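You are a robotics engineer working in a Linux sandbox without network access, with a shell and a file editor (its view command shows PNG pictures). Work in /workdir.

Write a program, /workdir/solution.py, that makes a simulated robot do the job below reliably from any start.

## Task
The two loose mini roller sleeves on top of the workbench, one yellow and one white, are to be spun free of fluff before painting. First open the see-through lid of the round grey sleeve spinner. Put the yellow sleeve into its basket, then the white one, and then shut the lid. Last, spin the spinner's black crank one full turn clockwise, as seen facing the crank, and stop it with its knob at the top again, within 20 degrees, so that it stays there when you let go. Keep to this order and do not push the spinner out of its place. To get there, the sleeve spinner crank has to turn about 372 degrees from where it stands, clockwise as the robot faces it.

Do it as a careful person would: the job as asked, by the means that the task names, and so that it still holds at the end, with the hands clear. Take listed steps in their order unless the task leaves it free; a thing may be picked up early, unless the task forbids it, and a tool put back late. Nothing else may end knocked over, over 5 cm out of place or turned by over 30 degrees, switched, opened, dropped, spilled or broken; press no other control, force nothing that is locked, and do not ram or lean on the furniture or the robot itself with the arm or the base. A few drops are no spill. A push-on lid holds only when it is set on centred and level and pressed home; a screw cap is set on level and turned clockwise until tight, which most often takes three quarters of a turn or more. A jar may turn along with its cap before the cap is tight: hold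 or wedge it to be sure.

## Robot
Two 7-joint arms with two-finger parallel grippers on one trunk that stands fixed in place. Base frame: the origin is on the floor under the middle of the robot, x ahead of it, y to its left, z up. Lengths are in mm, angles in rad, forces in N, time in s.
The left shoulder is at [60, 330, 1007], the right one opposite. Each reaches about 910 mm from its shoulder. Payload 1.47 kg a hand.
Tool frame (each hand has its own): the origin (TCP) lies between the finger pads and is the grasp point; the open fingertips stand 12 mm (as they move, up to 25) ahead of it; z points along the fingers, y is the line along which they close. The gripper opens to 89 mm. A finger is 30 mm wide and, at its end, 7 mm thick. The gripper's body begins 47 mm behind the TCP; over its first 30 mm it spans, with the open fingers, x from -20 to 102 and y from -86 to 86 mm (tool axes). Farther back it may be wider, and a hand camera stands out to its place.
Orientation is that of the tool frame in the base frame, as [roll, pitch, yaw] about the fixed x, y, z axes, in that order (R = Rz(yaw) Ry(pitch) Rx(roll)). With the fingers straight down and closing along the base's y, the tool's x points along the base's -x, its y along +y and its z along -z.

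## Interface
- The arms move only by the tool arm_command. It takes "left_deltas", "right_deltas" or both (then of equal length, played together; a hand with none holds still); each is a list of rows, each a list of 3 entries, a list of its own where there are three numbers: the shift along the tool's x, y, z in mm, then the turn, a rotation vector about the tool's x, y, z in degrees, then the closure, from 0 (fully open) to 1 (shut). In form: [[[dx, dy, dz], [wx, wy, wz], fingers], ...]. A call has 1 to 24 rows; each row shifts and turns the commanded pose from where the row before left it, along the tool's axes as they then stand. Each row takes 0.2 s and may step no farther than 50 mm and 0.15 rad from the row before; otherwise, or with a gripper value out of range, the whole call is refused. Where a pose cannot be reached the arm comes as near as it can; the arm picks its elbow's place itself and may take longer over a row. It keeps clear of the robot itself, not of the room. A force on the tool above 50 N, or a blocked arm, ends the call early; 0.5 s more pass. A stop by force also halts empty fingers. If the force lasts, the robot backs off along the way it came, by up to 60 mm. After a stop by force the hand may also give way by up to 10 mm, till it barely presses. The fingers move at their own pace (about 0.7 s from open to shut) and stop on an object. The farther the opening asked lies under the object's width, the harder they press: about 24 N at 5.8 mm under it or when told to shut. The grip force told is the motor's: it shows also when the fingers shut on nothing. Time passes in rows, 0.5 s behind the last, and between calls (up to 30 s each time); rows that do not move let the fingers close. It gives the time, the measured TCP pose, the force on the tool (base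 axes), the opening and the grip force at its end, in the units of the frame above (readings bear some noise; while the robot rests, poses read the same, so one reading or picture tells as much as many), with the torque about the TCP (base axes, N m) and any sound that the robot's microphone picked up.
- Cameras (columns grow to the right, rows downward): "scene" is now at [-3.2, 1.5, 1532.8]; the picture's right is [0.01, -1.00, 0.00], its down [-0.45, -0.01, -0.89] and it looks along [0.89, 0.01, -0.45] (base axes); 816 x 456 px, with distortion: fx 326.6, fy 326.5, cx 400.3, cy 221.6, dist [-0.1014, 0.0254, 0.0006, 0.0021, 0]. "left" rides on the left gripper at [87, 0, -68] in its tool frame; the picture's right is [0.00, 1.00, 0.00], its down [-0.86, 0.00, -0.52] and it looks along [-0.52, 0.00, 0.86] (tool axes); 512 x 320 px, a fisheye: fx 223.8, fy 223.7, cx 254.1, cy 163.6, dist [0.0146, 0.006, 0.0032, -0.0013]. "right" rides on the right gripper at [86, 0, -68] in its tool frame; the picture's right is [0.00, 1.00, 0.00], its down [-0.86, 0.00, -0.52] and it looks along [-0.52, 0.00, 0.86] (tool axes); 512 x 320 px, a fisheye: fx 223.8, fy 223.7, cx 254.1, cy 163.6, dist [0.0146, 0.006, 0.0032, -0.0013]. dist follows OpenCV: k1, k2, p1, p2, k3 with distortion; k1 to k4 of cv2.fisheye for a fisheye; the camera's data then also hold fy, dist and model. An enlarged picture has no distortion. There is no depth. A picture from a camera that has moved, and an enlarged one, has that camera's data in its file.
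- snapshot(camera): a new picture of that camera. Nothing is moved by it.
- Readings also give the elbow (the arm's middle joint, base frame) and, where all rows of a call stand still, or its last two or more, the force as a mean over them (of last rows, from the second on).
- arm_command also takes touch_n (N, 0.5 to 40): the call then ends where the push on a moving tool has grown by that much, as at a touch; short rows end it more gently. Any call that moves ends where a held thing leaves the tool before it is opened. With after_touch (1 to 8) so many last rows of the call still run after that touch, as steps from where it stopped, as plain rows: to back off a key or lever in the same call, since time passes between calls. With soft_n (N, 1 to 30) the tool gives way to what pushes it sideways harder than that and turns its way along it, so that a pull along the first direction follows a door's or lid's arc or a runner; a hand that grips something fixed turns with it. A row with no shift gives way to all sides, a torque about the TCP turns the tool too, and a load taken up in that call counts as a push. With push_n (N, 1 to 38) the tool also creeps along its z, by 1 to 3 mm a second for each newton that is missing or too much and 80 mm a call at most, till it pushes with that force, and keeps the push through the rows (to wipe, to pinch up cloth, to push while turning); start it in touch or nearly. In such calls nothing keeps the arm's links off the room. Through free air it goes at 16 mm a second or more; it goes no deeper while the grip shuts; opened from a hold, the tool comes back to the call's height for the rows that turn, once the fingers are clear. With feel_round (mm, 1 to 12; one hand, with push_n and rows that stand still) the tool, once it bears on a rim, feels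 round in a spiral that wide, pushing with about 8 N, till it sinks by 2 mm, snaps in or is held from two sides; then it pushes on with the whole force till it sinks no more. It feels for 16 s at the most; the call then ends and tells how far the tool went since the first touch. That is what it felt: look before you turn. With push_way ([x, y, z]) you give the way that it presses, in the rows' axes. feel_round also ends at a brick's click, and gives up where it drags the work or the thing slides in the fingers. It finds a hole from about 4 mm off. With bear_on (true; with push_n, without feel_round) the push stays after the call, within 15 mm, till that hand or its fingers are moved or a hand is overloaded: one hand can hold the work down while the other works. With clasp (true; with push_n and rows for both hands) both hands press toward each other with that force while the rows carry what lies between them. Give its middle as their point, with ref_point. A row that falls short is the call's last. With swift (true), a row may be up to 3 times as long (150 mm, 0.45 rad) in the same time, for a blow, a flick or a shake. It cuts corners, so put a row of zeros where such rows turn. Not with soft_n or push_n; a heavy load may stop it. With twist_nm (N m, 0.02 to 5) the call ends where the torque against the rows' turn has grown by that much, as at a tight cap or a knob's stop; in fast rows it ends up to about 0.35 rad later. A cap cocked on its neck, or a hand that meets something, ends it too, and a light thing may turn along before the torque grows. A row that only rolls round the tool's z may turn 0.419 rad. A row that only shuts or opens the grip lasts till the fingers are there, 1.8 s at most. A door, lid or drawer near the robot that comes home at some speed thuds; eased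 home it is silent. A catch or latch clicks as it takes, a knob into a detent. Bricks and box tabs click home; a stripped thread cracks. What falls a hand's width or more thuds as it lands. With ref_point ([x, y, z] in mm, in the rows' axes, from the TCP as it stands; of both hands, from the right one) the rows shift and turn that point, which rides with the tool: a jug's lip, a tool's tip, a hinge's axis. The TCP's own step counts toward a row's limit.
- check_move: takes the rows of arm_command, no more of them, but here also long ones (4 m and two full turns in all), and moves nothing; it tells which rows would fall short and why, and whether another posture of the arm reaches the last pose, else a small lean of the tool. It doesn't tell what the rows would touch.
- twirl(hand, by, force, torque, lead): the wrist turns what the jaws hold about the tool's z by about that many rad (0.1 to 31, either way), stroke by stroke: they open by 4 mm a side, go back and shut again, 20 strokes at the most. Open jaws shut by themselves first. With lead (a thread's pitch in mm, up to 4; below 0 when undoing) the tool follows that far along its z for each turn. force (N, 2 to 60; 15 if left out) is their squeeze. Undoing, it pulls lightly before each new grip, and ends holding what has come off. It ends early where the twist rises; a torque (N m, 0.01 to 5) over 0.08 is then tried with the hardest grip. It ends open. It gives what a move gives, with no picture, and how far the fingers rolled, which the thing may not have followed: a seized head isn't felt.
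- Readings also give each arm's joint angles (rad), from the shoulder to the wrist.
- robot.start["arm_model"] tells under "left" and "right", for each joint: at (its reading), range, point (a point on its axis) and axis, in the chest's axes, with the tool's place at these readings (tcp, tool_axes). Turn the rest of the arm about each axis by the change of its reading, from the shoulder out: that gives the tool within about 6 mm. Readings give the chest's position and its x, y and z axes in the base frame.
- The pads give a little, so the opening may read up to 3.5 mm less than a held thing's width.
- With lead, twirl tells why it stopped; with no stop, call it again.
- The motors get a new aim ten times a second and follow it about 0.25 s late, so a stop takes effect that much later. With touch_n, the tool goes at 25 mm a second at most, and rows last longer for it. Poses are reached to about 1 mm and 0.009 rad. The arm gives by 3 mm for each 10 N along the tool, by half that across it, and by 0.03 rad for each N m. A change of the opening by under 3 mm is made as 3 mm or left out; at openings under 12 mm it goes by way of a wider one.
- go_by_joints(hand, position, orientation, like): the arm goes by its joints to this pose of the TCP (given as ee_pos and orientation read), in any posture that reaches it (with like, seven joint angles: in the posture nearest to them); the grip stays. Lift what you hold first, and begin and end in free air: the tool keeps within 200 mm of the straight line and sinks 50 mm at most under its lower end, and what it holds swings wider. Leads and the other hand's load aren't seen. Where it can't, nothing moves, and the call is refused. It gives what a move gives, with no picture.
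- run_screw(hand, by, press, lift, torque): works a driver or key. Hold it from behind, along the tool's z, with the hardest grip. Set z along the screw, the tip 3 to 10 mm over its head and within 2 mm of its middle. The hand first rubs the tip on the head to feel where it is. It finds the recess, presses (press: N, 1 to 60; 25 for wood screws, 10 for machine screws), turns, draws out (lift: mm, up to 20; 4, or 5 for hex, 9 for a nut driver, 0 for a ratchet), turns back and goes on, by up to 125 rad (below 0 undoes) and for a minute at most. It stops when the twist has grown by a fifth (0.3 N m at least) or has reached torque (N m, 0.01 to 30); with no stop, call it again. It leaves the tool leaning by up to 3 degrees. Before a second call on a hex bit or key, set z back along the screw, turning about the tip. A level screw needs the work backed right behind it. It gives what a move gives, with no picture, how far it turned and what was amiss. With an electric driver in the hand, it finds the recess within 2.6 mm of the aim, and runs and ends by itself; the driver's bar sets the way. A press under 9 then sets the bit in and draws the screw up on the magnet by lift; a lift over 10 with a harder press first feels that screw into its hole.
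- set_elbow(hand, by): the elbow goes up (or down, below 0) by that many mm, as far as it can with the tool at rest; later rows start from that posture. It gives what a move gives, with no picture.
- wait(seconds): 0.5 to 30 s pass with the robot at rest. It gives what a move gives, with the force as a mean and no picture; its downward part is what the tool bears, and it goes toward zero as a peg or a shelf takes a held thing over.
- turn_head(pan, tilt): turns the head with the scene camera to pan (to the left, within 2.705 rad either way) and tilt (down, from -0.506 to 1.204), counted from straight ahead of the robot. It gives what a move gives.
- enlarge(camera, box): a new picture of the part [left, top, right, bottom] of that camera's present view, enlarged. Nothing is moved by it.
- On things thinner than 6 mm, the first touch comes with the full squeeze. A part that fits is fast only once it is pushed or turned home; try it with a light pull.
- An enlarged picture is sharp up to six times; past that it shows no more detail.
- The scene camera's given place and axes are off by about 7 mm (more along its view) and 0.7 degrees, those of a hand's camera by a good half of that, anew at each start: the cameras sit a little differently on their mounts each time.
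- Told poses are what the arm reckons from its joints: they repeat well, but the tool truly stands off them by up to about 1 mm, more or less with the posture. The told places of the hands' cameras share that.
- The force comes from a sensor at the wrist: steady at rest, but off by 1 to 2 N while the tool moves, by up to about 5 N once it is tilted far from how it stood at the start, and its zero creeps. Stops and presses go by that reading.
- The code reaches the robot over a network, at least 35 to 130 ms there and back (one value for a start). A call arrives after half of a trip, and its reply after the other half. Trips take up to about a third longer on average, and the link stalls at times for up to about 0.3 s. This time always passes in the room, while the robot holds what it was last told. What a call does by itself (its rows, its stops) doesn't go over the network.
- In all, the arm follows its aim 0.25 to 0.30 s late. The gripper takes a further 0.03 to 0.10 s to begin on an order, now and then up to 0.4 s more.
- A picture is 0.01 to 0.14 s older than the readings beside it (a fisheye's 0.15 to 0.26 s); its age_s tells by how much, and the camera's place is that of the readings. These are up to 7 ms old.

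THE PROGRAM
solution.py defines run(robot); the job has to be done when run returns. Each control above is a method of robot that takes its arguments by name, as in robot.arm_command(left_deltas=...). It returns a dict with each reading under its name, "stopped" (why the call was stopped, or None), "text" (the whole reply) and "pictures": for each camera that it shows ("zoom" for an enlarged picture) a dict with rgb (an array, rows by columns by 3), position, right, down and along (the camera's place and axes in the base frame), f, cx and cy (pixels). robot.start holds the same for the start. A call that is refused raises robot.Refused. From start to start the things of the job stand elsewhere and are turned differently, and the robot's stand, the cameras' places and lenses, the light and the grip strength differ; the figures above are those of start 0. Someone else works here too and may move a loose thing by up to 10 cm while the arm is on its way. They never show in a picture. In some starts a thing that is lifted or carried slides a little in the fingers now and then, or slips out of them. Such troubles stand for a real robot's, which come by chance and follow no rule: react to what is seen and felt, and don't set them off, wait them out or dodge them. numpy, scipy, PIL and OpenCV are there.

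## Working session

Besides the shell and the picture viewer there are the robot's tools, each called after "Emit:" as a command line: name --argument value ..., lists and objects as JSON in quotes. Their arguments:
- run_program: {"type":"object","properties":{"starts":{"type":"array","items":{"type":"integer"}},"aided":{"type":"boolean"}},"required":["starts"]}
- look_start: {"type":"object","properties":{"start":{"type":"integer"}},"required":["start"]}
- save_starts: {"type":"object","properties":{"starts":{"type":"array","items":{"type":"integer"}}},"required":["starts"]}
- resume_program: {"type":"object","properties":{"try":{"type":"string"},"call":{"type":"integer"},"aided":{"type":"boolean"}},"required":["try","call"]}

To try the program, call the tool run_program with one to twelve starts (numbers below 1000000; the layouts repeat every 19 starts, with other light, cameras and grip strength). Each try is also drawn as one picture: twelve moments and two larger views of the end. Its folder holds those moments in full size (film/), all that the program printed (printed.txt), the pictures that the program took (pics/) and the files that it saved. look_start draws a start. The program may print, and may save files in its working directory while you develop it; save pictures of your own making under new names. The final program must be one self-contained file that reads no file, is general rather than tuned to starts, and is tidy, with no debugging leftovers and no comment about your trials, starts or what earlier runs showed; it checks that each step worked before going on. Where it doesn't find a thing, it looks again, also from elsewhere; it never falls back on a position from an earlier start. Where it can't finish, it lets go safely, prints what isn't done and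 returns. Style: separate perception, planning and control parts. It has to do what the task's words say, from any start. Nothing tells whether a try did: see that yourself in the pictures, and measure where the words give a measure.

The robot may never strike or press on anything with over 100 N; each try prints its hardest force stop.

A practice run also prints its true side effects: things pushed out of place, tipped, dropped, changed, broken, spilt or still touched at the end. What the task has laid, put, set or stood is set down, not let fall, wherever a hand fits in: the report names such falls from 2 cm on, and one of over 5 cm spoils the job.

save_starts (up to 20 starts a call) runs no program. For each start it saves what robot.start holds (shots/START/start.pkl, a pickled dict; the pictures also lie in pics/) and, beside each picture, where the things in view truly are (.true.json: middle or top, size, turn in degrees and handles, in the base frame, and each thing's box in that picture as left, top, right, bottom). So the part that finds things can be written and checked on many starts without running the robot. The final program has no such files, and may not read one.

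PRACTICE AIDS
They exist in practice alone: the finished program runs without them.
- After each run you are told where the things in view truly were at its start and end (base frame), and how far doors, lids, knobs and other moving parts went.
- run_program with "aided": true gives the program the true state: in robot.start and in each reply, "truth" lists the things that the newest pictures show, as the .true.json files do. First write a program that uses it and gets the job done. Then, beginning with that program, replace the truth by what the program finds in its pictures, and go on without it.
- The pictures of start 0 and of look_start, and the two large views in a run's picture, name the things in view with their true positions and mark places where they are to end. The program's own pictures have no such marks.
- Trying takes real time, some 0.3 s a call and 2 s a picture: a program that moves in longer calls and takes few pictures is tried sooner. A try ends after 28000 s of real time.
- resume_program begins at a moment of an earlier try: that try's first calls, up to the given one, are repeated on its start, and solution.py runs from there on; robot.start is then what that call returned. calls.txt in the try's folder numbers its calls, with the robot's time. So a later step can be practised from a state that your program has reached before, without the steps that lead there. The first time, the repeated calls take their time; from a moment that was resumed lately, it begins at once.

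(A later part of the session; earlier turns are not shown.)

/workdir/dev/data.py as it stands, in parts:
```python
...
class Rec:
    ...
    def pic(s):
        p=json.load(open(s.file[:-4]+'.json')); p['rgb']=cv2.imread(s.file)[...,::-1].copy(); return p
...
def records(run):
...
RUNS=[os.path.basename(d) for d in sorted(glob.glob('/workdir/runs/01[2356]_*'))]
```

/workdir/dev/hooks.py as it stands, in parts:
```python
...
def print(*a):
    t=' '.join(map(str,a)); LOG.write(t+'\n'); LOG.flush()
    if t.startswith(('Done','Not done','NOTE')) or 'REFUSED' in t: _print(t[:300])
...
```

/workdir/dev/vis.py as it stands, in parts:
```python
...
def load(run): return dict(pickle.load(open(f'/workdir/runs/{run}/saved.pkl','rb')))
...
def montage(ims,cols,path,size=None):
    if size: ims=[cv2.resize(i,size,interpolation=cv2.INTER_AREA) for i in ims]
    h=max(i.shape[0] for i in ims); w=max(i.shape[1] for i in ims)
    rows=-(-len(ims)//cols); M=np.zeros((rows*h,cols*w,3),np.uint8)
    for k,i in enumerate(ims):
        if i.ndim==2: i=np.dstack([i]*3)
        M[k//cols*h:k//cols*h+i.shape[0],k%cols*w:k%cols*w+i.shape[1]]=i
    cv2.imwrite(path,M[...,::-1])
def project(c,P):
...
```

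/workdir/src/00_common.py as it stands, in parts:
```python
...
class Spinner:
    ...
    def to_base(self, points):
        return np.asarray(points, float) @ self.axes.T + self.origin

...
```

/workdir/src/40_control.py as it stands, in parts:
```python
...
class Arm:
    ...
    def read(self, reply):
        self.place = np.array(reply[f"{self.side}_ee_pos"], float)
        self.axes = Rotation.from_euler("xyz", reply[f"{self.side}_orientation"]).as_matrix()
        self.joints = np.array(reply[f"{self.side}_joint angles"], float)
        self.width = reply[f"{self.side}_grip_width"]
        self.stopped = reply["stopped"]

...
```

```bash
cd /workdir && cat dev/build.sh dev/data.py dev/hooks.py; ls dev; cat dev/stub*.py
```

```text
#!/bin/bash
# build.sh stub|dev|final
cd /workdir
join() { for f in "$@"; do cat $f; printf '\n\n'; done; }
case $1 in
 stub) join src/00_common.py dev/stub.py src/30_plan.py src/40_control.py src/50_job.py dev/hooks.py > solution.py;;
 dev) join src/*.py dev/hooks.py > solution.py;;
 final) join src/*.py | python3 -c "import sys; sys.stdout.write(sys.stdin.read().rstrip()+'\n')" > solution.py;;
esac
python3 -c "import ast; ast.parse(open('solution.py').read())" && wc -l solution.py
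import glob, json, os, sys, time, pickle
import numpy as np, cv2
np.set_printoptions(precision=2,suppress=True,linewidth=190)
for f in sorted(glob.glob('/workdir/src/[0-3]*.py')): exec(compile(open(f).read(),f,'exec'))
sys.path.insert(0,'/workdir/dev')
from vis import montage
class Rec:
    def __init__(s,e,f):
        s.__dict__.update(e); s.file=f; s.cam=e['kw']['camera']; s.zoom=e['call']=='enlarge'
    @property
    def pic(s):
        p=json.load(open(s.file[:-4]+'.json')); p['rgb']=cv2.imread(s.file)[...,::-1].copy(); return p
def true_spinner(truth,old):
    c=[t for t in truth if t['name'].endswith('crank')]; l=[t for t in truth if t['name'].endswith('spinner lid')]
    sp=old
    if c:
        c=c[0]; yaw=np.round(heading_of(c['axis'])/(pi/4))*pi/4
        sp=Spinner(np.array(c['pivot'])-turn(Z,yaw)@[-130,20,75],yaw,radians(c['now']-180),old.lid if old else 0)
    if l and sp: sp=replace(sp,lid=radians(l[0]['now']))
    return sp
def records(run):
    d=f'/workdir/runs/{run}'; L=json.load(open(d+'/log.json'))
    F=[f for f in sorted(glob.glob(d+'/pics/*.png')) if not os.path.basename(f).startswith('000')]
    R=[Rec(e,f) for e,f in zip(L,F)]; sp=None; sl=[]
    for r in R:
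        assert ('zoom' in r.file)==r.zoom,(run,r.n,r.file)
        sp=r.sp=true_spinner(r.truth or [],sp)
        r.seen=[t for t in r.truth or [] if t['name'].endswith('sleeve')]
        if len(r.seen)==2: sl=[np.array(t['centre'],float) for t in r.seen]
        elif len(r.seen)==1 and sl:
            sl=list(sl); c=np.array(r.seen[0]['centre'],float); sl[int(np.argmin([np.linalg.norm(c-x) for x in sl]))]=c
        r.sl=sl; r.run=run
    return R
RUNS=[os.path.basename(d) for d in sorted(glob.glob('/workdir/runs/01[2356]_*'))]


# ---------------- development hooks
import json, time, sys
np.set_printoptions(precision=2, suppress=True, linewidth=200)
def brief(truth):
    out=[]
    for t in truth or []:
        n=t['name'].split()[-1]
        if n=='sleeve': out.append(f"sl{[round(v) for v in t['centre']]}t{t.get('tilt')}")
        elif n=='spinner': out.append(f"sp{[round(v) for v in t['centre']]}y{t.get('yaw')}")
        elif n in('lid','crank'): out.append(f"{n}{t['now']}")
    return ' '.join(out)
import builtins
LOG=open('log.txt','w'); _print=builtins.print
def print(*a):
    t=' '.join(map(str,a)); LOG.write(t+'\n'); LOG.flush()
    if t.startswith(('Done','Not done','NOTE')) or 'REFUSED' in t: _print(t[:300])
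class Proxy:
    def __init__(s, robot):
        s.r=robot; s.start=robot.start; s.Refused=robot.Refused; s.n=0; s.truth=robot.start.get('truth'); s.last=robot.start; s.log=[]; s.t0=time.process_time()
    def __getattr__(s, name):
        def call(**kw):
            f=sys._getframe(1); who=[]
            while f and len(who)<6:
                who.append(f.f_code.co_name); f=f.f_back
            who='<'.join(w for w in who if w not in('<lambda>','run','_run','<module>'))
            s.n+=1
            try: o=getattr(s.r,name)(**kw)
            except s.Refused as e:
                print(s.n,name,who,'REFUSED',e); raise
            if o.get('truth') is not None: s.truth=o['truth']
            if 'left_ee_pos' in o: s.last=o
            side=kw.get('hand') or ('left' if 'left_deltas' in kw else 'right' if 'right_deltas' in kw else None)
            line=f"{s.n} t={o.get('t')} cpu={time.process_time()-s.t0:.0f} {name} {who}"
            if name=='check_move': line+=' '+o['text'][:300].replace('\n',' ')
            elif side:
                line+=f" {side[0]} p={o[side+'_ee_pos']} F={o[side+'_contact_force']} w={o[side+'_grip_width']} q={np.array(o[side+'_joint angles'])}"
                if name=='go_by_joints': line+=f" dq={np.abs(np.array(o[side+'_joint angles'])-kw['like']).max():.2f}"
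            if o.get('stopped'): line+=' STOPPED '+o['stopped']
            for k in o:
                if 'sound' in k and o[k]: line+=f' SOUND {o[k]}'
            if name in('snapshot','enlarge'):
                line+=' '+brief(o.get('truth'))
                s.log.append(dict(n=s.n,call=name,who=who,kw={k:(v if isinstance(v,str) else list(map(float,v))) for k,v in kw.items()},truth=o.get('truth'),
                    state={k:v for k,v in s.last.items() if k.startswith(('left','right','head'))}))
                json.dump(s.log,open('log.json','w'),default=lambda a:np.asarray(a).tolist())
            LOG.write(line+'\n'); LOG.flush()
            if 'STOPPED' in line and 'as much as was asked' not in line or 'SOUND' in line: _print(line[:260])
            return o
        return call
_run=run
_gts=Job.go_to_start
def gts(self,plan):
    d=plan.detail
    if isinstance(d,Drop): d=(d.foot.round(),np.degrees(d[1:4]).round(),round(d.short))
    elif isinstance(d,(Fork,np.ndarray)): d=np.degrees(d).round()
    elif d: d=(round(np.degrees(d[0])),d[1],d[2])
    print('PLAN',plan.side,round(plan.cost,2),d,plan.joints[0],plan.joints[-2] if len(plan.joints)>1 else '')
    a=_gts(self,plan)
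    print('ARRIVED dq=%.2f balls=%.0f'%(np.abs(a.joints-plan.joints[0]).max(),np.linalg.norm(a.chain.balls(a.joints)-a.chain.balls(plan.joints[0]),axis=2).max()))
    return a
Job.go_to_start=gts
def run(robot):
    _run(Proxy(robot))
base.py
build.sh
data.py
drift.py
e1.py
hooks.py
kin.py
offline.py
stub.py
vis.py
why.py
class Eyes:
    def __init__(s, robot):
        s.robot=robot; s.known={}
    def things(s, end): return [t for t in s.robot.truth or [] if t['name'].endswith(end)]
    def spin(s, old=None):
        c=s.things('crank'); l=s.things('lid')
        sp=old
        if c:
            c=c[0]; yaw=heading_of(c['axis']) if old is None else old.yaw
            if old is None: yaw=np.round(yaw/(pi/4))*pi/4
            o=np.array(c['pivot'])-turn(Z,yaw)@[-130,20,75]
            sp=Spinner(o,yaw,radians(c['now']-180),old.lid if old else 0)
        if l: sp=replace(sp,lid=radians(l[0]['now']))
        return sp
    def box(s, pic, target, radius):
        d=np.array([pic['right'],pic['down'],pic['along']])@(target-np.array(pic['position']))
        a=np.arcsin(min(radius/np.linalg.norm(d),0.8))
        if pic.get('model')=='fisheye':
            uv=unit(d[:2])*np.arctan2(np.hypot(*d[:2]),d[2])*pic['f']; h=a*pic['f']
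        else:
            uv=d[:2]/d[2]*pic['f']; h=np.tan(a)*pic['f']
        uv+=[pic['cx'],pic['cy']]; H,W=pic['rgb'].shape[:2]
        return [int(np.clip(v,0,m)) for v,m in zip((uv[0]-h,uv[1]-h,uv[0]+h,uv[1]+h),(W,H,W,H))]
    def view(s, cam, target=None, radius=None):
        pic=s.robot.snapshot(camera=cam)['pictures'][cam]; truth=s.robot.truth
        if target is not None:
            try: s.robot.enlarge(camera=cam,box=s.box(pic,target,radius))
            except s.robot.Refused: pass
        s.robot.truth=truth
        return pic
    def find_spinner(s):
        s.robot.wait(seconds=0.5)
        pic=s.view('scene'); sp=s.spin(); s.robot.enlarge(camera='scene',box=s.box(pic,sp.origin+Z*110,250))
        s.view('scene',sp.to_base([0,330,50]),300)
        return sp,None
    def hand_view(s, arm, target, radius):
        return s.view(arm.side,target,radius)
    def calibrate(s, views, sp): return sp
    def as_sleeve(s,t):
        tilt=radians(t['tilt']); return Sleeve(np.array(t['centre']),Z if tilt<0.5 else level(radians(t['yaw'])))
    def sleeves(s):
        L=[s.as_sleeve(t) for t in s.things('sleeve')]
        if len(L)==2: s.known=dict(zip(COLOURS,L)); return dict(s.known)
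        if len(L)==1:
            c=min(s.known,key=lambda c:np.linalg.norm(s.known[c].centre-L[0].centre)); s.known[c]=L[0]; return {c:L[0]}
        return {}
    def find_sleeves(s, sp): return s.sleeves()
    def track_from_head(s, sp):
        s.robot.wait(seconds=0.5); s.view('scene',sp.origin+Z*200,330); return s.spin(sp)
    def track_from_hand(s, arm, sp):
        s.view(arm.side); return s.spin(sp)
    def sleeve_from_hand(s, arm, colour, sleeve, sp):
        s.view(arm.side,sleeve.centre,80); return s.sleeves().get(colour)
    def load_in_hand(s, arm, colour, load):
        s.view(arm.side,arm.place+arm.axes@load.centre,70)
        L=[t for t in s.things('sleeve') if np.linalg.norm(t['centre']-arm.place)<90]
        if L:
            t=min(L,key=lambda t:np.linalg.norm(t['centre']-arm.place-arm.axes@load.centre))
            print('LOAD expected',load.centre,'true',arm.axes.T@(t['centre']-arm.place),'tilt',t['tilt'],'expected',round(np.degrees(np.arccos((arm.axes@load.axis)[2]))))
            s.known[colour]=s.as_sleeve(t)
        return load
    def bare_spots(s, spots): return spots
```

```bash
cd /workdir && sed -n 262,310p src/30_plan.py; cat dev/vis.py; cat shots/0/pics/*scene*.true.json | head -120; ls shots/0 shots/0/pics; cat shots/0/pics/*scene.json
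```

```text
        bearing = np.array([heading_of(p - chain.shoulder) for p in places[:, 0]])
        joints[:, 0] = bearing[owner] * chain.pivots[0, 2] + self.random.normal(0, 0.7, len(owner))
        joints[::seeds] = now
        joints, reached = chain.solve(places[owner, 0], axes[owner, 0], joints, 45, 0 if keep_posture else 0.2)
        tracks, worst = joints[:, None], np.zeros(len(owner))
        for index in range(places.shape[1]):
            if index:
                joints, reached = chain.solve(places[owner, index], axes[owner, index], tracks[:, -1], 8)
                reached &= np.abs(joints - tracks[:, -1]).max(1) < 1.0
                tracks = np.concatenate([tracks, joints[:, None]], 1)
            worst = np.maximum(worst, self.posture_cost(side, joints, room))
            fit = reached & np.isfinite(worst)
            if not fit.any():
                return None
            owner, tracks, worst = owner[fit], tracks[fit], worst[fit]
        cost = (np.array([o.cost for o in options])[owner] + worst + 0.04 * np.abs(tracks[:, 0] - now).sum(1)
                + 0.03 * np.abs(np.diff(tracks[..., :6], axis=1)).sum((1, 2)))
        best = int(np.argmin(cost))
        option = options[owner[best]]
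        return Plan(cost[best], side, option.path, tracks[best], option.detail)

    def free_gap(self, side, joints, room, opening, load):
        """Least distance of arm, hand and load from the room and the robot, for each posture."""
        chain = self.chains[side]
        place, axes = chain.pose(joints)
        gaps = [(room.distance(chain.balls(joints)) - chain.ball_radii).min(1), self.body_gap(side, joints) + 15,
                room.gap(place, axes, hand_balls(opening), HAND_BALLS[:, 3])]
        if load is not None:
            gaps.append(room.gap(place, axes, *sleeve_balls(load)))
        return np.minimum.reduce(gaps)

    def leeway(self, side, joints, room, opening, load):
        """The gap that is left, high over the bench, if a move by the joints strays as far as it may."""
        place = self.chains[side].pose(joints)[0]
        return np.minimum.reduce([self.free_gap(side, joints, replace(room, headroom=HEADROOM), opening, load),
                                  room.distance(place[:, None] + STRAYS).min(1), place[:, 0] - HINDMOST])

    def lobby(self, side, joints, room, opening, load):
        """A posture with leeway, which the arm comes to when its tool withdraws along a straight line."""
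        chain = self.chains[side]
        place, axes = chain.pose(joints)
        ways = np.array([Z] + [level(heading) * cos(rise) + Z * sin(rise)
                               for heading, rise in product(np.arange(12) * pi / 6, (0.2, 0.6, 1.1))])
        joints = np.tile(joints, (len(ways), 1))
        first_gap = self.free_gap(side, joints[:1], room, opening, load)[0]
        best = (np.inf, joints[0])
        for distance in range(0, 450, 20):
            joints, fit = chain.solve(place + ways * distance, axes, joints, 6)
            fit &= self.free_gap(side, joints, room, opening, load) > min(first_gap - 6 + distance / 12, SAFE_GAP)
import pickle, numpy as np, cv2
def load(run): return dict(pickle.load(open(f'/workdir/runs/{run}/saved.pkl','rb')))
def pic(o): return list(o['pictures'].values())[0]
def montage(ims,cols,path,size=None):
    if size: ims=[cv2.resize(i,size,interpolation=cv2.INTER_AREA) for i in ims]
    h=max(i.shape[0] for i in ims); w=max(i.shape[1] for i in ims)
    rows=-(-len(ims)//cols); M=np.zeros((rows*h,cols*w,3),np.uint8)
    for k,i in enumerate(ims):
        if i.ndim==2: i=np.dstack([i]*3)
        M[k//cols*h:k//cols*h+i.shape[0],k%cols*w:k%cols*w+i.shape[1]]=i
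    cv2.imwrite(path,M[...,::-1])
def project(c,P):
    P=np.asarray(P,float); d=P-np.asarray(c['position']); x=d@np.asarray(c['right']); y=d@np.asarray(c['down']); z=d@np.asarray(c['along'])
    m=c.get('model'); k=c.get('dist')
    if m=='fisheye':
        r=np.hypot(x,y)+1e-9; t=np.arctan2(r,z); s=t*(1+k[0]*t**2+k[1]*t**4+k[2]*t**6+k[3]*t**8)/r; u,v=x*s,y*s
    else:
        u,v=x/z,y/z
        if m=='radial':
            r2=u*u+v*v; s=1+k[0]*r2+k[1]*r2**2+k[4]*r2**3
            u,v=u*s+2*k[2]*u*v+k[3]*(r2+2*u*u), v*s+k[2]*(r2+2*v*v)+2*k[3]*u*v
    return np.stack([c['cx']+c['f']*u,c['cy']+c.get('fy',c['f'])*v],-1)
def ray(c,uv):
    d=np.asarray(c['along'])+np.asarray(c['right'])*(uv[0]-c['cx'])/c['f']+np.asarray(c['down'])*(uv[1]-c['cy'])/c['f']; return d/np.linalg.norm(d)
def tri(obs):
    A=np.zeros((3,3)); b=np.zeros(3)
    for c,uv in obs:
        d=ray(c,uv); M=np.eye(3)-np.outer(d,d); A+=M; b+=M@np.asarray(c['position'])
    P=np.linalg.solve(A,b); return P.round(1),[np.round(project(c,P)-uv,1).tolist() for c,uv in obs]
def onz(c,uv,z):
    d=ray(c,uv); p=np.asarray(c['position']); return (p+d*(z-p[2])/d[2]).round(1)
def circ(r,z,c=(0,0),n=90):
    a=np.linspace(0,2*np.pi,n); return np.stack([c[0]+r*np.cos(a),c[1]+r*np.sin(a),z+0*a],1)
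def box(x,y,z):
    L=[]
    for zz in z: L.append(np.array([[x[0],y[0],zz],[x[1],y[0],zz],[x[1],y[1],zz],[x[0],y[1],zz],[x[0],y[0],zz]]))
    for xx in x:
        for yy in y: L.append(np.array([[xx,yy,z[0]],[xx,yy,z[1]]]))
    return L
def draw(c,lines,scale=1,col=(255,0,0),im=None):
    if im is None: im=cv2.resize(c['rgb'],None,fx=scale,fy=scale,interpolation=cv2.INTER_CUBIC)
    for l in lines:
        uv=(project(c,l)+0.5)*scale-0.5
        if np.abs(uv).max()<1e4: cv2.polylines(im,[np.round(uv*16).astype(np.int32)],False,col,1,cv2.LINE_AA,4)
    return im
{"time_s": 0.0, "things": [{"name": "sleeve spinner lid", "centre": [640.0, -89.0, 1112.0], "handles": [[640.0, 45.0, 1115.0]], "moves": "turns", "axis": [1.0, 0.0, 0.0], "pivot": [640.0, -230.0, 1115.0], "now": -0.0, "shut_open": [0.0, 100.0], "box": [381, 234, 500, 293]}, {"name": "new mini sleeve", "centre": [632.0, 286.0, 930.0], "size": [36.0, 36.0, 100.0], "yaw": 51.0, "tilt": 0, "foot_top_z": [880.0, 980.0], "box": [287, 299, 307, 335]}, {"name": "new mini sleeve", "centre": [665.0, 363.0, 930.0], "size": [36.0, 36.0, 100.0], "yaw": 146.0, "tilt": 0, "foot_top_z": [880.0, 980.0], "box": [263, 290, 283, 326]}, {"name": "sleeve spinner crank", "centre": [481.0, -72.0, 993.0], "handles": [[465.0, -69.0, 1009.0]], "moves": "turns", "axis": [1.0, 0.0, 0.0], "pivot": [510.0, -80.0, 955.0], "now": 168.0, "shut_open": [0.0, 360.0], "box": [431, 331, 446, 360]}, {"name": "sleeve spinner basket", "centre": [640.0, -100.0, 1014.0], "moves": "turns", "axis": [0.0, 0.0, 1.0], "pivot": [640.0, -100.0, 980.0], "now": 1008.0, "shut_open": [0.0, 360.0], "box": [407, 247, 487, 293]}]}shots/0:
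pics
start.pkl

shots/0/pics:
000_left.json
000_left.png
000_left.true.json
000_right.json
000_right.png
000_right.true.json
000_scene.json
000_scene.png
000_scene.true.json
{"position": [-3.2, 1.5, 1532.8], "right": [0.0146, -0.9999, 0.0], "down": [-0.4526, -0.0066, -0.8917], "along": [0.8916, 0.013, -0.4527], "f": 326.6, "cx": 400.3, "cy": 221.6, "fy": 326.5, "dist": [-0.1014, 0.0254, 0.0006, 0.0021, 0], "model": "radial", "age_s": 0.097}
```

```bash
cd /workdir && cat > dev/l1.py <<'E'
exec(open('/workdir/dev/data.py').read())
R=records('016_start9')
for r in R: print(r.n,r.cam,r.zoom,r.who,r.kw.get('box'),os.path.basename(r.file))
E
python3 dev/l1.py; python3 -c "
import json,glob
for f in sorted(glob.glob('/workdir/runs/016_start9/pics/*.json'))[3:12]: print(f,json.load(open(f)))"
```

```text
7 scene False view<find_spinner<survey None 008_scene.png
8 scene True find_spinner<survey<_run_code [340.0, 191.0, 535.0, 386.0] 009_zoom.png
9 scene False view<find_spinner<survey None 010_scene.png
10 scene True view<find_spinner<survey [207.0, 193.0, 424.0, 410.0] 011_zoom.png
17 left False view<hand_view<survey None 020_left.png
18 left True view<hand_view<survey [116.0, 26.0, 391.0, 301.0] 021_zoom.png
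22 left False view<hand_view<survey None 026_left.png
23 left True view<hand_view<survey [116.0, 27.0, 391.0, 301.0] 027_zoom.png
28 left False view<hand_view<survey None 033_left.png
29 left True view<hand_view<survey [117.0, 26.0, 392.0, 301.0] 034_zoom.png
38 right False view<hand_view<survey None 046_right.png
39 right True view<hand_view<survey [116.0, 26.0, 391.0, 300.0] 047_zoom.png
43 right False view<hand_view<survey None 052_right.png
44 right True view<hand_view<survey [115.0, 26.0, 389.0, 300.0] 053_zoom.png
49 right False view<hand_view<survey None 059_right.png
50 right True view<hand_view<survey [117.0, 26.0, 391.0, 300.0] 060_zoom.png
56 scene False view<track_from_head<overlook<swing_lid None 068_scene.png
57 scene True view<track_from_head<overlook<swing_lid [297.0, 117.0, 582.0, 402.0] 069_zoom.png
64 right False view<track_from_hand<spinner_as_planned<carry_lid<swing_lid None 078_right.png
77 scene False view<track_from_head<overlook<swing_lid None 095_scene.png
78 scene True view<track_from_head<overlook<swing_lid [297.0, 117.0, 582.0, 402.0] 096_zoom.png
80 scene False view<track_from_head<overlook<put_in None 098_scene.png
81 scene True view<track_from_head<overlook<put_in [297.0, 117.0, 582.0, 402.0] 099_zoom.png
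86 left False view<sleeve_from_hand<pick<put_in None 105_left.png
87 left True view<sleeve_from_hand<pick<put_in [171.0, 66.0, 334.0, 228.0] 106_zoom.png
89 left False view<sleeve_from_hand<pick<put_in None 109_left.png
90 left True view<sleeve_from_hand<pick<put_in [152.0, 72.0, 356.0, 276.0] 110_zoom.png
95 left False view<load_in_hand<still_held<pick<put_in None 115_left.png
96 left True view<load_in_hand<still_held<pick<put_in [143.0, 103.0, 364.0, 320.0] 116_zoom.png
103 left False view<load_in_hand<still_held<set_down<put_in None 124_left.png
104 left True view<load_in_hand<still_held<set_down<put_in [143.0, 103.0, 364.0, 320.0] 125_zoom.png
105 left False view<track_from_hand<spinner_as_planned<set_down<put_in None 126_left.png
108 left False view<load_in_hand<still_held<set_down<put_in None 130_left.png
109 left True view<load_in_hand<still_held<set_down<put_in [143.0, 103.0, 365.0, 320.0] 131_zoom.png
113 left False view<hand_view<set_down<put_in None 136_left.png
114 left True view<hand_view<set_down<put_in [141.0, 21.0, 365.0, 246.0] 137_zoom.png
120 scene False view<track_from_head<overlook<put_in None 143_scene.png
121 scene True view<track_from_head<overlook<put_in [297.0, 117.0, 582.0, 402.0] 144_zoom.png
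123 scene False view<track_from_head<overlook<put_in None 146_scene.png
124 scene True view<track_from_head<overlook<put_in [297.0, 117.0, 582.0, 402.0] 147_zoom.png
129 left False view<sleeve_from_hand<pick<put_in None 153_left.png
130 left True view<sleeve_from_hand<pick<put_in [172.0, 65.0, 334.0, 226.0] 154_zoom.png
132 left False view<sleeve_from_hand<pick<put_in None 156_left.png
133 left True view<sleeve_from_hand<pick<put_in [152.0, 70.0, 355.0, 274.0] 157_zoom.png
138 left False view<load_in_hand<still_held<pick<put_in None 162_left.png
139 left True view<load_in_hand<still_held<pick<put_in [142.0, 100.0, 364.0, 320.0] 163_zoom.png
146 left False view<load_in_hand<still_held<set_down<put_in None 171_left.png
147 left True view<load_in_hand<still_held<set_down<put_in [143.0, 100.0, 365.0, 320.0] 172_zoom.png
148 left False view<track_from_hand<spinner_as_planned<set_down<put_in None 173_left.png
151 left False view<load_in_hand<still_held<set_down<put_in None 177_left.png
152 left True view<load_in_hand<still_held<set_down<put_in [143.0, 100.0, 365.0, 320.0] 178_zoom.png
156 left False view<hand_view<set_down<put_in None 182_left.png
157 left True view<hand_view<set_down<put_in [142.0, 25.0, 366.0, 249.0] 183_zoom.png
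163 scene False view<track_from_head<overlook<put_in None 190_scene.png
164 scene True view<track_from_head<overlook<put_in [297.0, 117.0, 582.0, 402.0] 191_zoom.png
166 scene False view<track_from_head<overlook<swing_lid None 193_scene.png
167 scene True view<track_from_head<overlook<swing_lid [297.0, 117.0, 582.0, 402.0] 194_zoom.png
172 right False view<track_from_hand<spinner_as_planned<carry_lid<swing_lid None 199_right.png
187 scene False view<track_from_head<overlook<swing_lid None 216_scene.png
188 scene True view<track_from_head<overlook<swing_lid [297.0, 117.0, 582.0, 402.0] 217_zoom.png
190 scene False view<track_from_head<overlook<turn_crank None 219_scene.png
191 scene True view<track_from_head<overlook<turn_crank [297.0, 117.0, 582.0, 402.0] 220_zoom.png
198 right False view<track_from_hand<spinner_as_planned<stroke<turn_crank None 227_right.png
208 right False view<track_from_hand<spinner_as_planned<stroke<turn_crank None 239_right.png
214 scene False view<track_from_head<overlook<turn_crank None 245_scene.png
215 scene True view<track_from_head<overlook<turn_crank [297.0, 117.0, 582.0, 402.0] 246_zoom.png
221 left False view<track_from_hand<spinner_as_planned<stroke<turn_crank None 252_left.png
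231 left False view<track_from_hand<spinner_as_planned<stroke<turn_crank None 263_left.png
238 scene False view<track_from_head<overlook<turn_crank None 271_scene.png
239 scene True view<track_from_head<overlook<turn_crank [297.0, 117.0, 582.0, 402.0] 272_zoom.png
/workdir/runs/016_start9/pics/008_scene.json {'position': [-2.5, 6.1, 1532.8], 'right': [0.0615, -0.9981, 0.0], 'down': [-0.4485, -0.0276, -0.8933], 'along': [0.8917, 0.0549, -0.4494], 'f': 329.0, 'cx': 400.3, 'cy': 221.6, 'fy': 328.9, 'dist': [-0.1014, 0.0254, 0.0006, 0.0021, 0], 'model': 'radial', 'age_s': 0.047}
/workdir/runs/016_start9/pics/009_zoom.json {'position': [-2.5, 6.1, 1532.8], 'right': [0.0615, -0.9981, 0.0], 'down': [-0.4485, -0.0276, -0.8933], 'along': [0.8917, 0.0549, -0.4494], 'f': 737.2, 'cx': 321.1, 'cy': 69.6, 'age_s': 0.021}
/workdir/runs/016_start9/pics/010_scene.json {'position': [-2.5, 6.1, 1532.8], 'right': [0.0615, -0.9981, 0.0], 'down': [-0.4485, -0.0276, -0.8933], 'along': [0.8917, 0.0549, -0.4494], 'f': 329.0, 'cx': 400.3, 'cy': 221.6, 'fy': 328.9, 'dist': [-0.1014, 0.0254, 0.0006, 0.0021, 0], 'model': 'radial', 'age_s': 0.028}
/workdir/runs/016_start9/pics/011_zoom.json {'position': [-2.5, 6.1, 1532.8], 'right': [0.0615, -0.9981, 0.0], 'down': [-0.4485, -0.0276, -0.8933], 'along': [0.8917, 0.0549, -0.4494], 'f': 643.9, 'cx': 587.1, 'cy': 58.3, 'age_s': 0.048}
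/workdir/runs/016_start9/pics/020_left.json {'position': [502.7, 82.2, 1316.5], 'right': [0.0702, -0.91, 0.4085], 'down': [-0.8783, -0.2505, -0.4071], 'along': [0.4728, -0.3303, -0.8169], 'f': 223.8, 'cx': 254.1, 'cy': 163.6, 'fy': 223.7, 'dist': [0.0146, 0.006, 0.0032, -0.0013], 'model': 'fisheye', 'age_s': 0.162}
/workdir/runs/016_start9/pics/021_zoom.json {'position': [502.6, 82.1, 1316.5], 'right': [0.0701, -0.91, 0.4086], 'down': [-0.8783, -0.2504, -0.4071], 'along': [0.4728, -0.3303, -0.8169], 'f': 313.4, 'cx': 257.3, 'cy': 256.1, 'age_s': 0.159}
/workdir/runs/016_start9/pics/026_left.json {'position': [502.7, -181.4, 1317.1], 'right': [-0.069, -0.9113, -0.4059], 'down': [-0.8786, 0.2483, -0.408], 'along': [0.4725, 0.3286, -0.8178], 'f': 223.8, 'cx': 254.1, 'cy': 163.6, 'fy': 223.7, 'dist': [0.0146, 0.006, 0.0032, -0.0013], 'model': 'fisheye', 'age_s': 0.186}
/workdir/runs/016_start9/pics/027_zoom.json {'position': [502.7, -181.4, 1317.1], 'right': [-0.069, -0.9113, -0.406], 'down': [-0.8786, 0.2483, -0.408], 'along': [0.4725, 0.3286, -0.8178], 'f': 314.0, 'cx': 257.3, 'cy': 254.9, 'age_s': 0.183}
/workdir/runs/016_start9/pics/033_left.json {'position': [363.2, -49.9, 1219.2], 'right': [0.0022, -1.0, -0.001], 'down': [-0.5742, -0.0005, -0.8188], 'along': [0.8188, 0.0023, -0.5742], 'f': 223.8, 'cx': 254.1, 'cy': 163.6, 'fy': 223.7, 'dist': [0.0146, 0.006, 0.0032, -0.0013], 'model': 'fisheye', 'age_s': 0.19}
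```

```bash
cd /workdir && cat > dev/l1.py <<'E'
exec(open('/workdir/dev/data.py').read())
R=records('016_start9')
ims=[r.pic['rgb'] for r in R if r.zoom and 'hand_view<survey' in r.who]
montage(ims,3,'pics/m.png')
E
python3 dev/l1.py
```

```text
(no output)
```

View /workdir/pics/m.png

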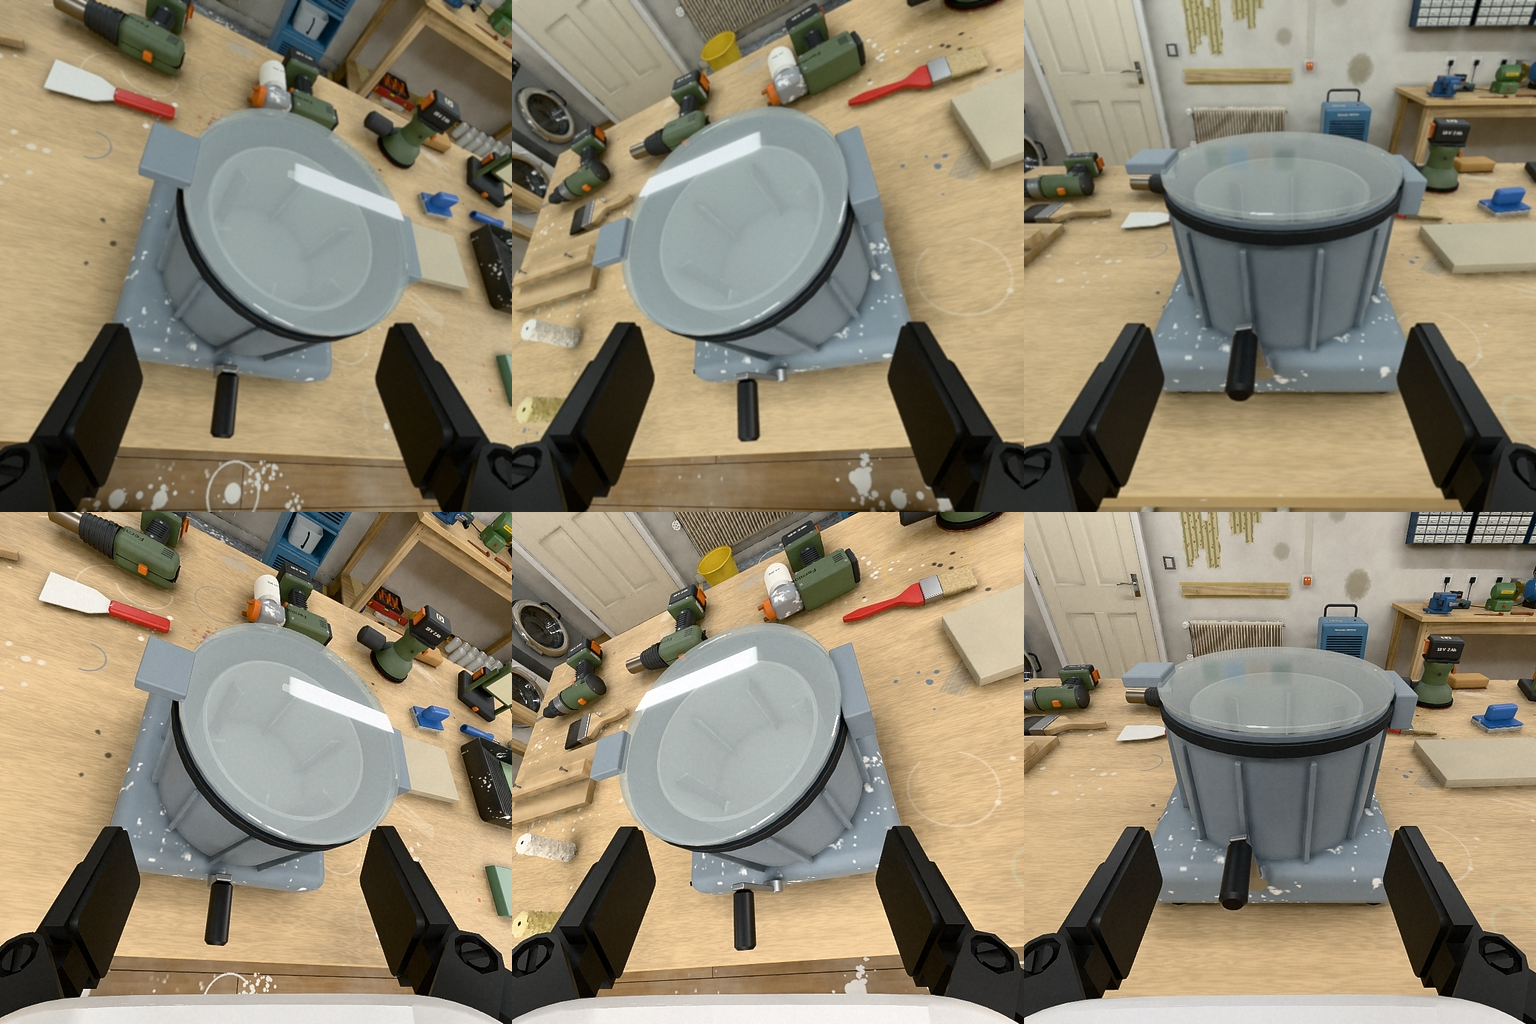

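```bash
cd /workdir && cat > dev/l2.py <<'E'
exec(open('/workdir/dev/data.py').read())
from vis import project
def col(p,P):
    uv=project(p,P).round().astype(int); H,W=p['rgb'].shape[:2]
    ok=(uv[:,0]>=0)&(uv[:,1]>=0)&(uv[:,0]<W)&(uv[:,1]<H)&((P-p['position'])@p['along']>0)
    return np.median(p['rgb'][uv[ok,1],uv[ok,0]],0) if ok.sum()>5 else np.zeros(3)
for run in ['016_start9','015_start5']:
  for r in records(run):
    p=r.pic; sp=r.sp
    B=sp.to_base([(x,y,0) for x in range(-200,100,10) for y in list(range(-330,-170,10))+list(range(170,400,10))])
    print(r.n,r.cam,r.zoom,r.who[:30],col(p,B),p['rgb'].mean().round())
E
python3 dev/l2.py | head -70
```

```text
7 scene False view<find_spinner<survey [213. 190. 148.] 138.0
8 scene True find_spinner<survey<_run_code [214. 191. 148.] 150.0
9 scene False view<find_spinner<survey [213. 190. 148.] 138.0
10 scene True view<find_spinner<survey [215. 192. 148.] 135.0
17 left False view<hand_view<survey [193. 171. 133.] 115.0
18 left True view<hand_view<survey [182. 162. 128.] 116.0
22 left False view<hand_view<survey [182. 164. 126.] 121.0
23 left True view<hand_view<survey [184.5 169.  132. ] 128.0
28 left False view<hand_view<survey [145. 128.  94.] 84.0
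29 left True view<hand_view<survey [193. 171. 130.] 125.0
38 right False view<hand_view<survey [229. 197. 153.] 140.0
39 right True view<hand_view<survey [195. 175. 137.] 135.0
43 right False view<hand_view<survey [197. 170. 131.] 130.0
44 right True view<hand_view<survey [207.5 181.  142. ] 145.0
49 right False view<hand_view<survey [183. 155. 115.] 108.0
50 right True view<hand_view<survey [203. 173. 132.] 132.0
56 scene False view<track_from_head<overlook< [213. 190. 148.] 138.0
57 scene True view<track_from_head<overlook< [217. 194. 150.] 142.0
64 right False view<track_from_hand<spinner_a [156.5 132.   95. ] 109.0
77 scene False view<track_from_head<overlook< [213. 190. 148.] 138.0
78 scene True view<track_from_head<overlook< [216. 194. 150.] 142.0
80 scene False view<track_from_head<overlook< [213. 190. 148.] 138.0
81 scene True view<track_from_head<overlook< [217. 194. 150.] 142.0
86 left False view<sleeve_from_hand<pick<put [193. 170. 128.] 119.0
87 left True view<sleeve_from_hand<pick<put [178.5 157.  116. ] 142.0
89 left False view<sleeve_from_hand<pick<put [176. 155. 116.] 113.0
90 left True view<sleeve_from_hand<pick<put [171. 150. 111.] 120.0
95 left False view<load_in_hand<still_held<p [183.5 162.  121. ] 118.0
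96 left True view<load_in_hand<still_held<p [174. 154. 114.] 111.0
103 left False view<load_in_hand<still_held<s [162. 165. 146.] 127.0
104 left True view<load_in_hand<still_held<s [140. 154. 138.] 117.0
105 left False view<track_from_hand<spinner_a [142. 144. 127.] 111.0
108 left False view<load_in_hand<still_held<s [70. 81. 84.] 99.0
109 left True view<load_in_hand<still_held<s [93. 95. 89.] 87.0
113 left False view<hand_view<set_down<put_in [102. 112. 114.] 109.0
114 left True view<hand_view<set_down<put_in [61. 71. 74.] 102.0
120 scene False view<track_from_head<overlook< [213. 190. 148.] 138.0
121 scene True view<track_from_head<overlook< [217. 194. 150.] 142.0
123 scene False view<track_from_head<overlook< [213.  190.5 148. ] 138.0
124 scene True view<track_from_head<overlook< [217. 194. 151.] 142.0
129 left False view<sleeve_from_hand<pick<put [186. 163. 121.] 127.0
130 left True view<sleeve_from_hand<pick<put [43. 34. 12.] 141.0
132 left False view<sleeve_from_hand<pick<put [179. 157. 117.] 124.0
133 left True view<sleeve_from_hand<pick<put [40.  31.  12.5] 132.0
138 left False view<load_in_hand<still_held<p [186.  164.  122.5] 126.0
139 left True view<load_in_hand<still_held<p [178. 156. 117.] 123.0
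146 left False view<load_in_hand<still_held<s [185. 164. 131.] 110.0
147 left True view<load_in_hand<still_held<s [182.5 161.  123. ] 100.0
148 left False view<track_from_hand<spinner_a [182.5 162.  129. ] 109.0
151 left False view<load_in_hand<still_held<s [65. 75. 78.] 92.0
152 left True view<load_in_hand<still_held<s [109.  111.5 104. ] 83.0
156 left False view<hand_view<set_down<put_in [114. 125. 120.] 98.0
157 left True view<hand_view<set_down<put_in [67. 77. 80.] 98.0
163 scene False view<track_from_head<overlook< [213. 191. 148.] 138.0
164 scene True view<track_from_head<overlook< [217. 194. 150.] 142.0
166 scene False view<track_from_head<overlook< [213. 190. 148.] 138.0
167 scene True view<track_from_head<overlook< [217. 194. 151.] 142.0
172 right False view<track_from_hand<spinner_a [197.  173.  131.5] 126.0
187 scene False view<track_from_head<overlook< [213. 191. 148.] 138.0
188 scene True view<track_from_head<overlook< [217. 194. 151.] 142.0
190 scene False view<track_from_head<overlook< [213. 190. 148.] 138.0
191 scene True view<track_from_head<overlook< [217. 194. 151.] 142.0
198 right False view<track_from_hand<spinner_a [222. 192. 149.] 118.0
208 right False view<track_from_hand<spinner_a [223. 191. 148.] 128.0
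214 scene False view<track_from_head<overlook< [213. 191. 148.] 138.0
215 scene True view<track_from_head<overlook< [217. 194. 150.] 142.0
221 left False view<track_from_hand<spinner_a [195. 173. 134.] 111.0
231 left False view<track_from_hand<spinner_a [190. 169. 130.] 102.0
238 scene False view<track_from_head<overlook< [213. 191. 148.] 138.0
239 scene True view<track_from_head<overlook< [217.  194.  150.5] 142.0Exception ignored on flushing sys.stdout:
BrokenPipeError: [Errno 32] Broken pipe
```

```bash
cd /workdir && cat > dev/l1.py <<'E'
exec(open('/workdir/dev/data.py').read())
ims=[]
for run in ['016_start9','016_start13','012_start18']:
    R=[r for r in records(run) if r.zoom and 'track_from_head' in r.who]
    ims+=[R[k].pic['rgb'] for k in (5,-2)]
montage(ims,2,'pics/m.png')
E
python3 dev/l1.py
```

```text
(no output)
```

View /workdir/pics/m.png

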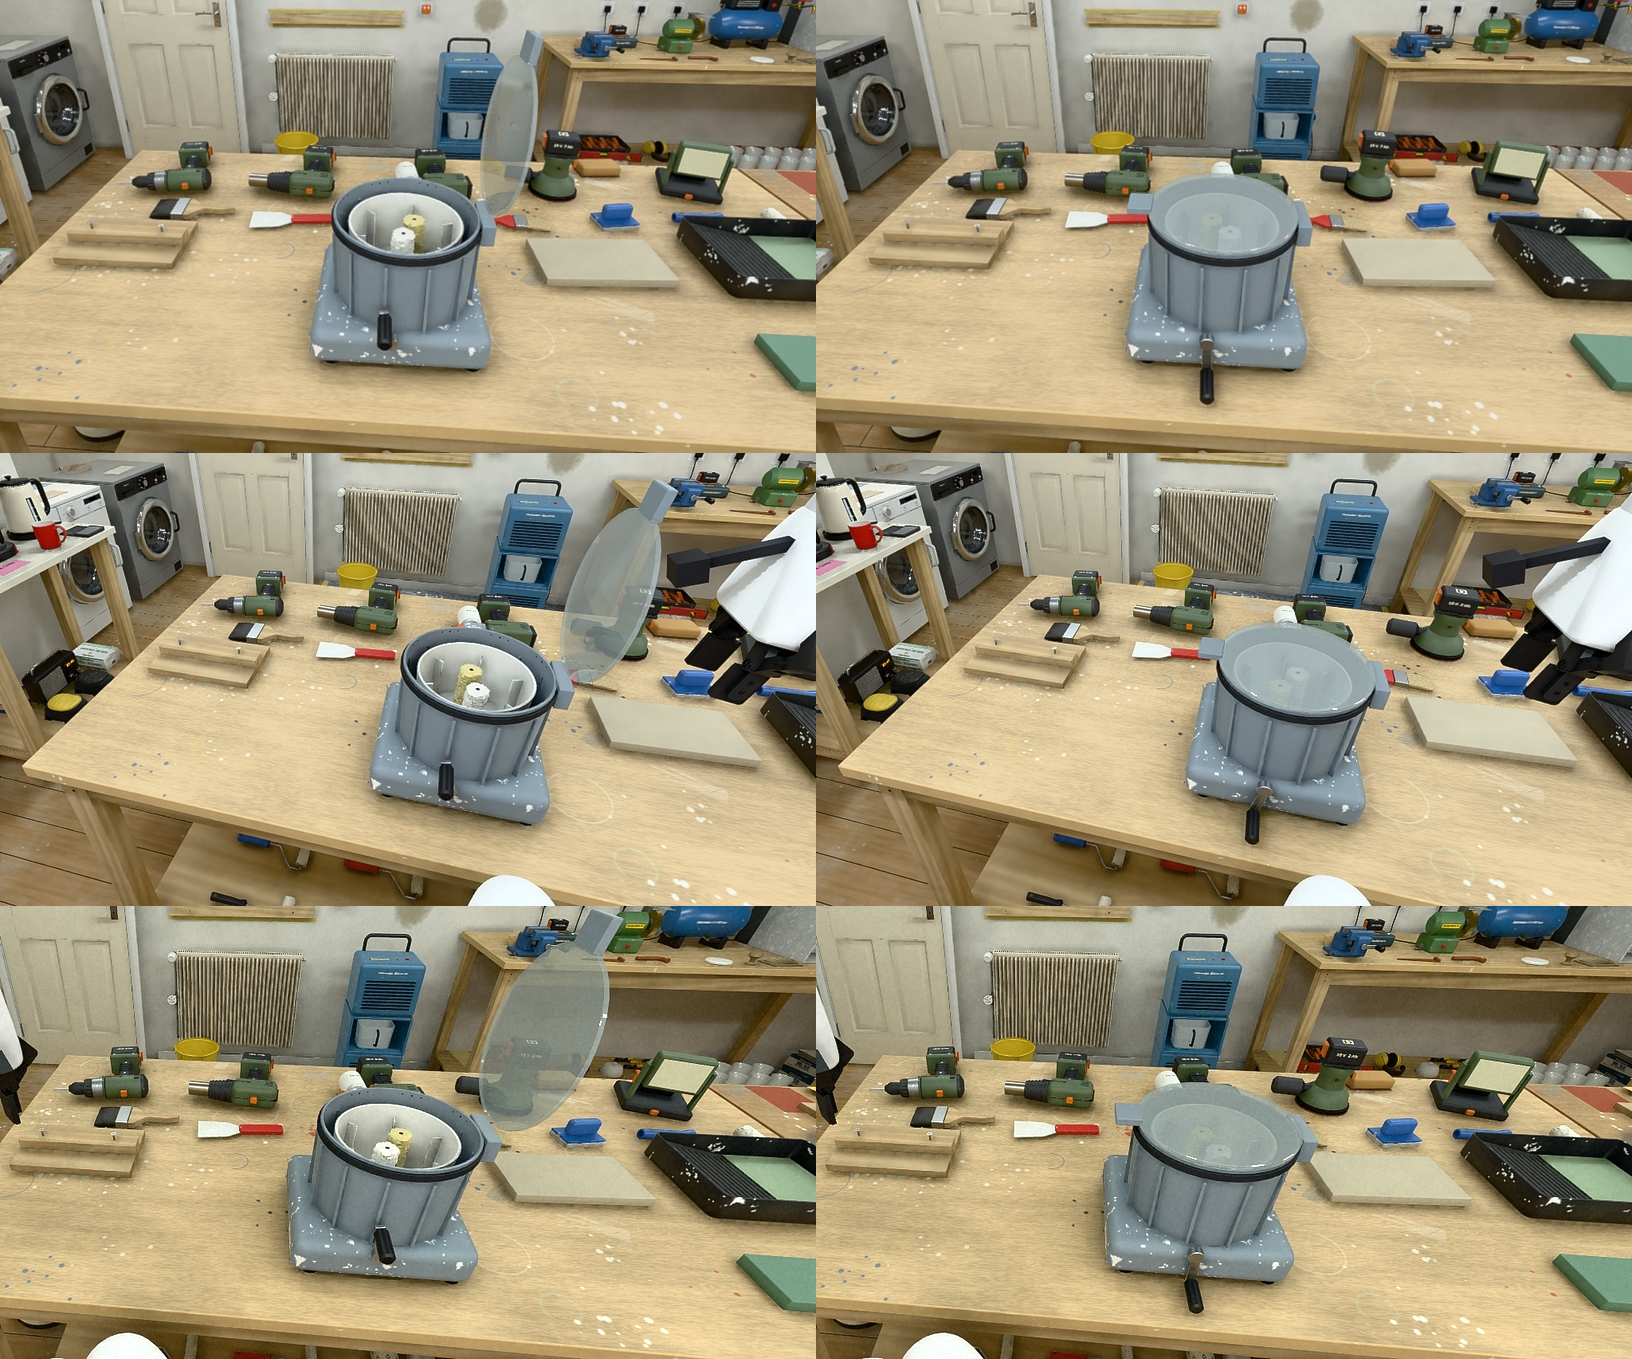

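```bash
cd /workdir && cat > dev/l1.py <<'E'
exec(open('/workdir/dev/data.py').read())
from vis import project
ims=[]
for run in RUNS:
    R=records(run)
    r=[r for r in R if r.zoom and 'find_spinner' in r.who][1]; p=r.pic
    for c in r.sl:
        u,v=project(p,c).round().astype(int); im=np.pad(p['rgb'],((100,100),(100,100),(0,0)))
        ims.append(cv2.resize(im[v+100-50:v+150,u+100-40:u+140],None,fx=2,fy=2,interpolation=cv2.INTER_CUBIC))
montage(ims,10,'pics/m.png')
ims=[]
for run in RUNS[::3]:
    R=[r for r in records(run) if r.zoom and 'sleeve_from_hand' in r.who]
    ims+=[r.pic['rgb'] for r in R[:2]+R[-2:]]
montage(ims,8,'pics/m2.png',(230,230))
E
python3 dev/l1.py
```

```text
(no output)
```

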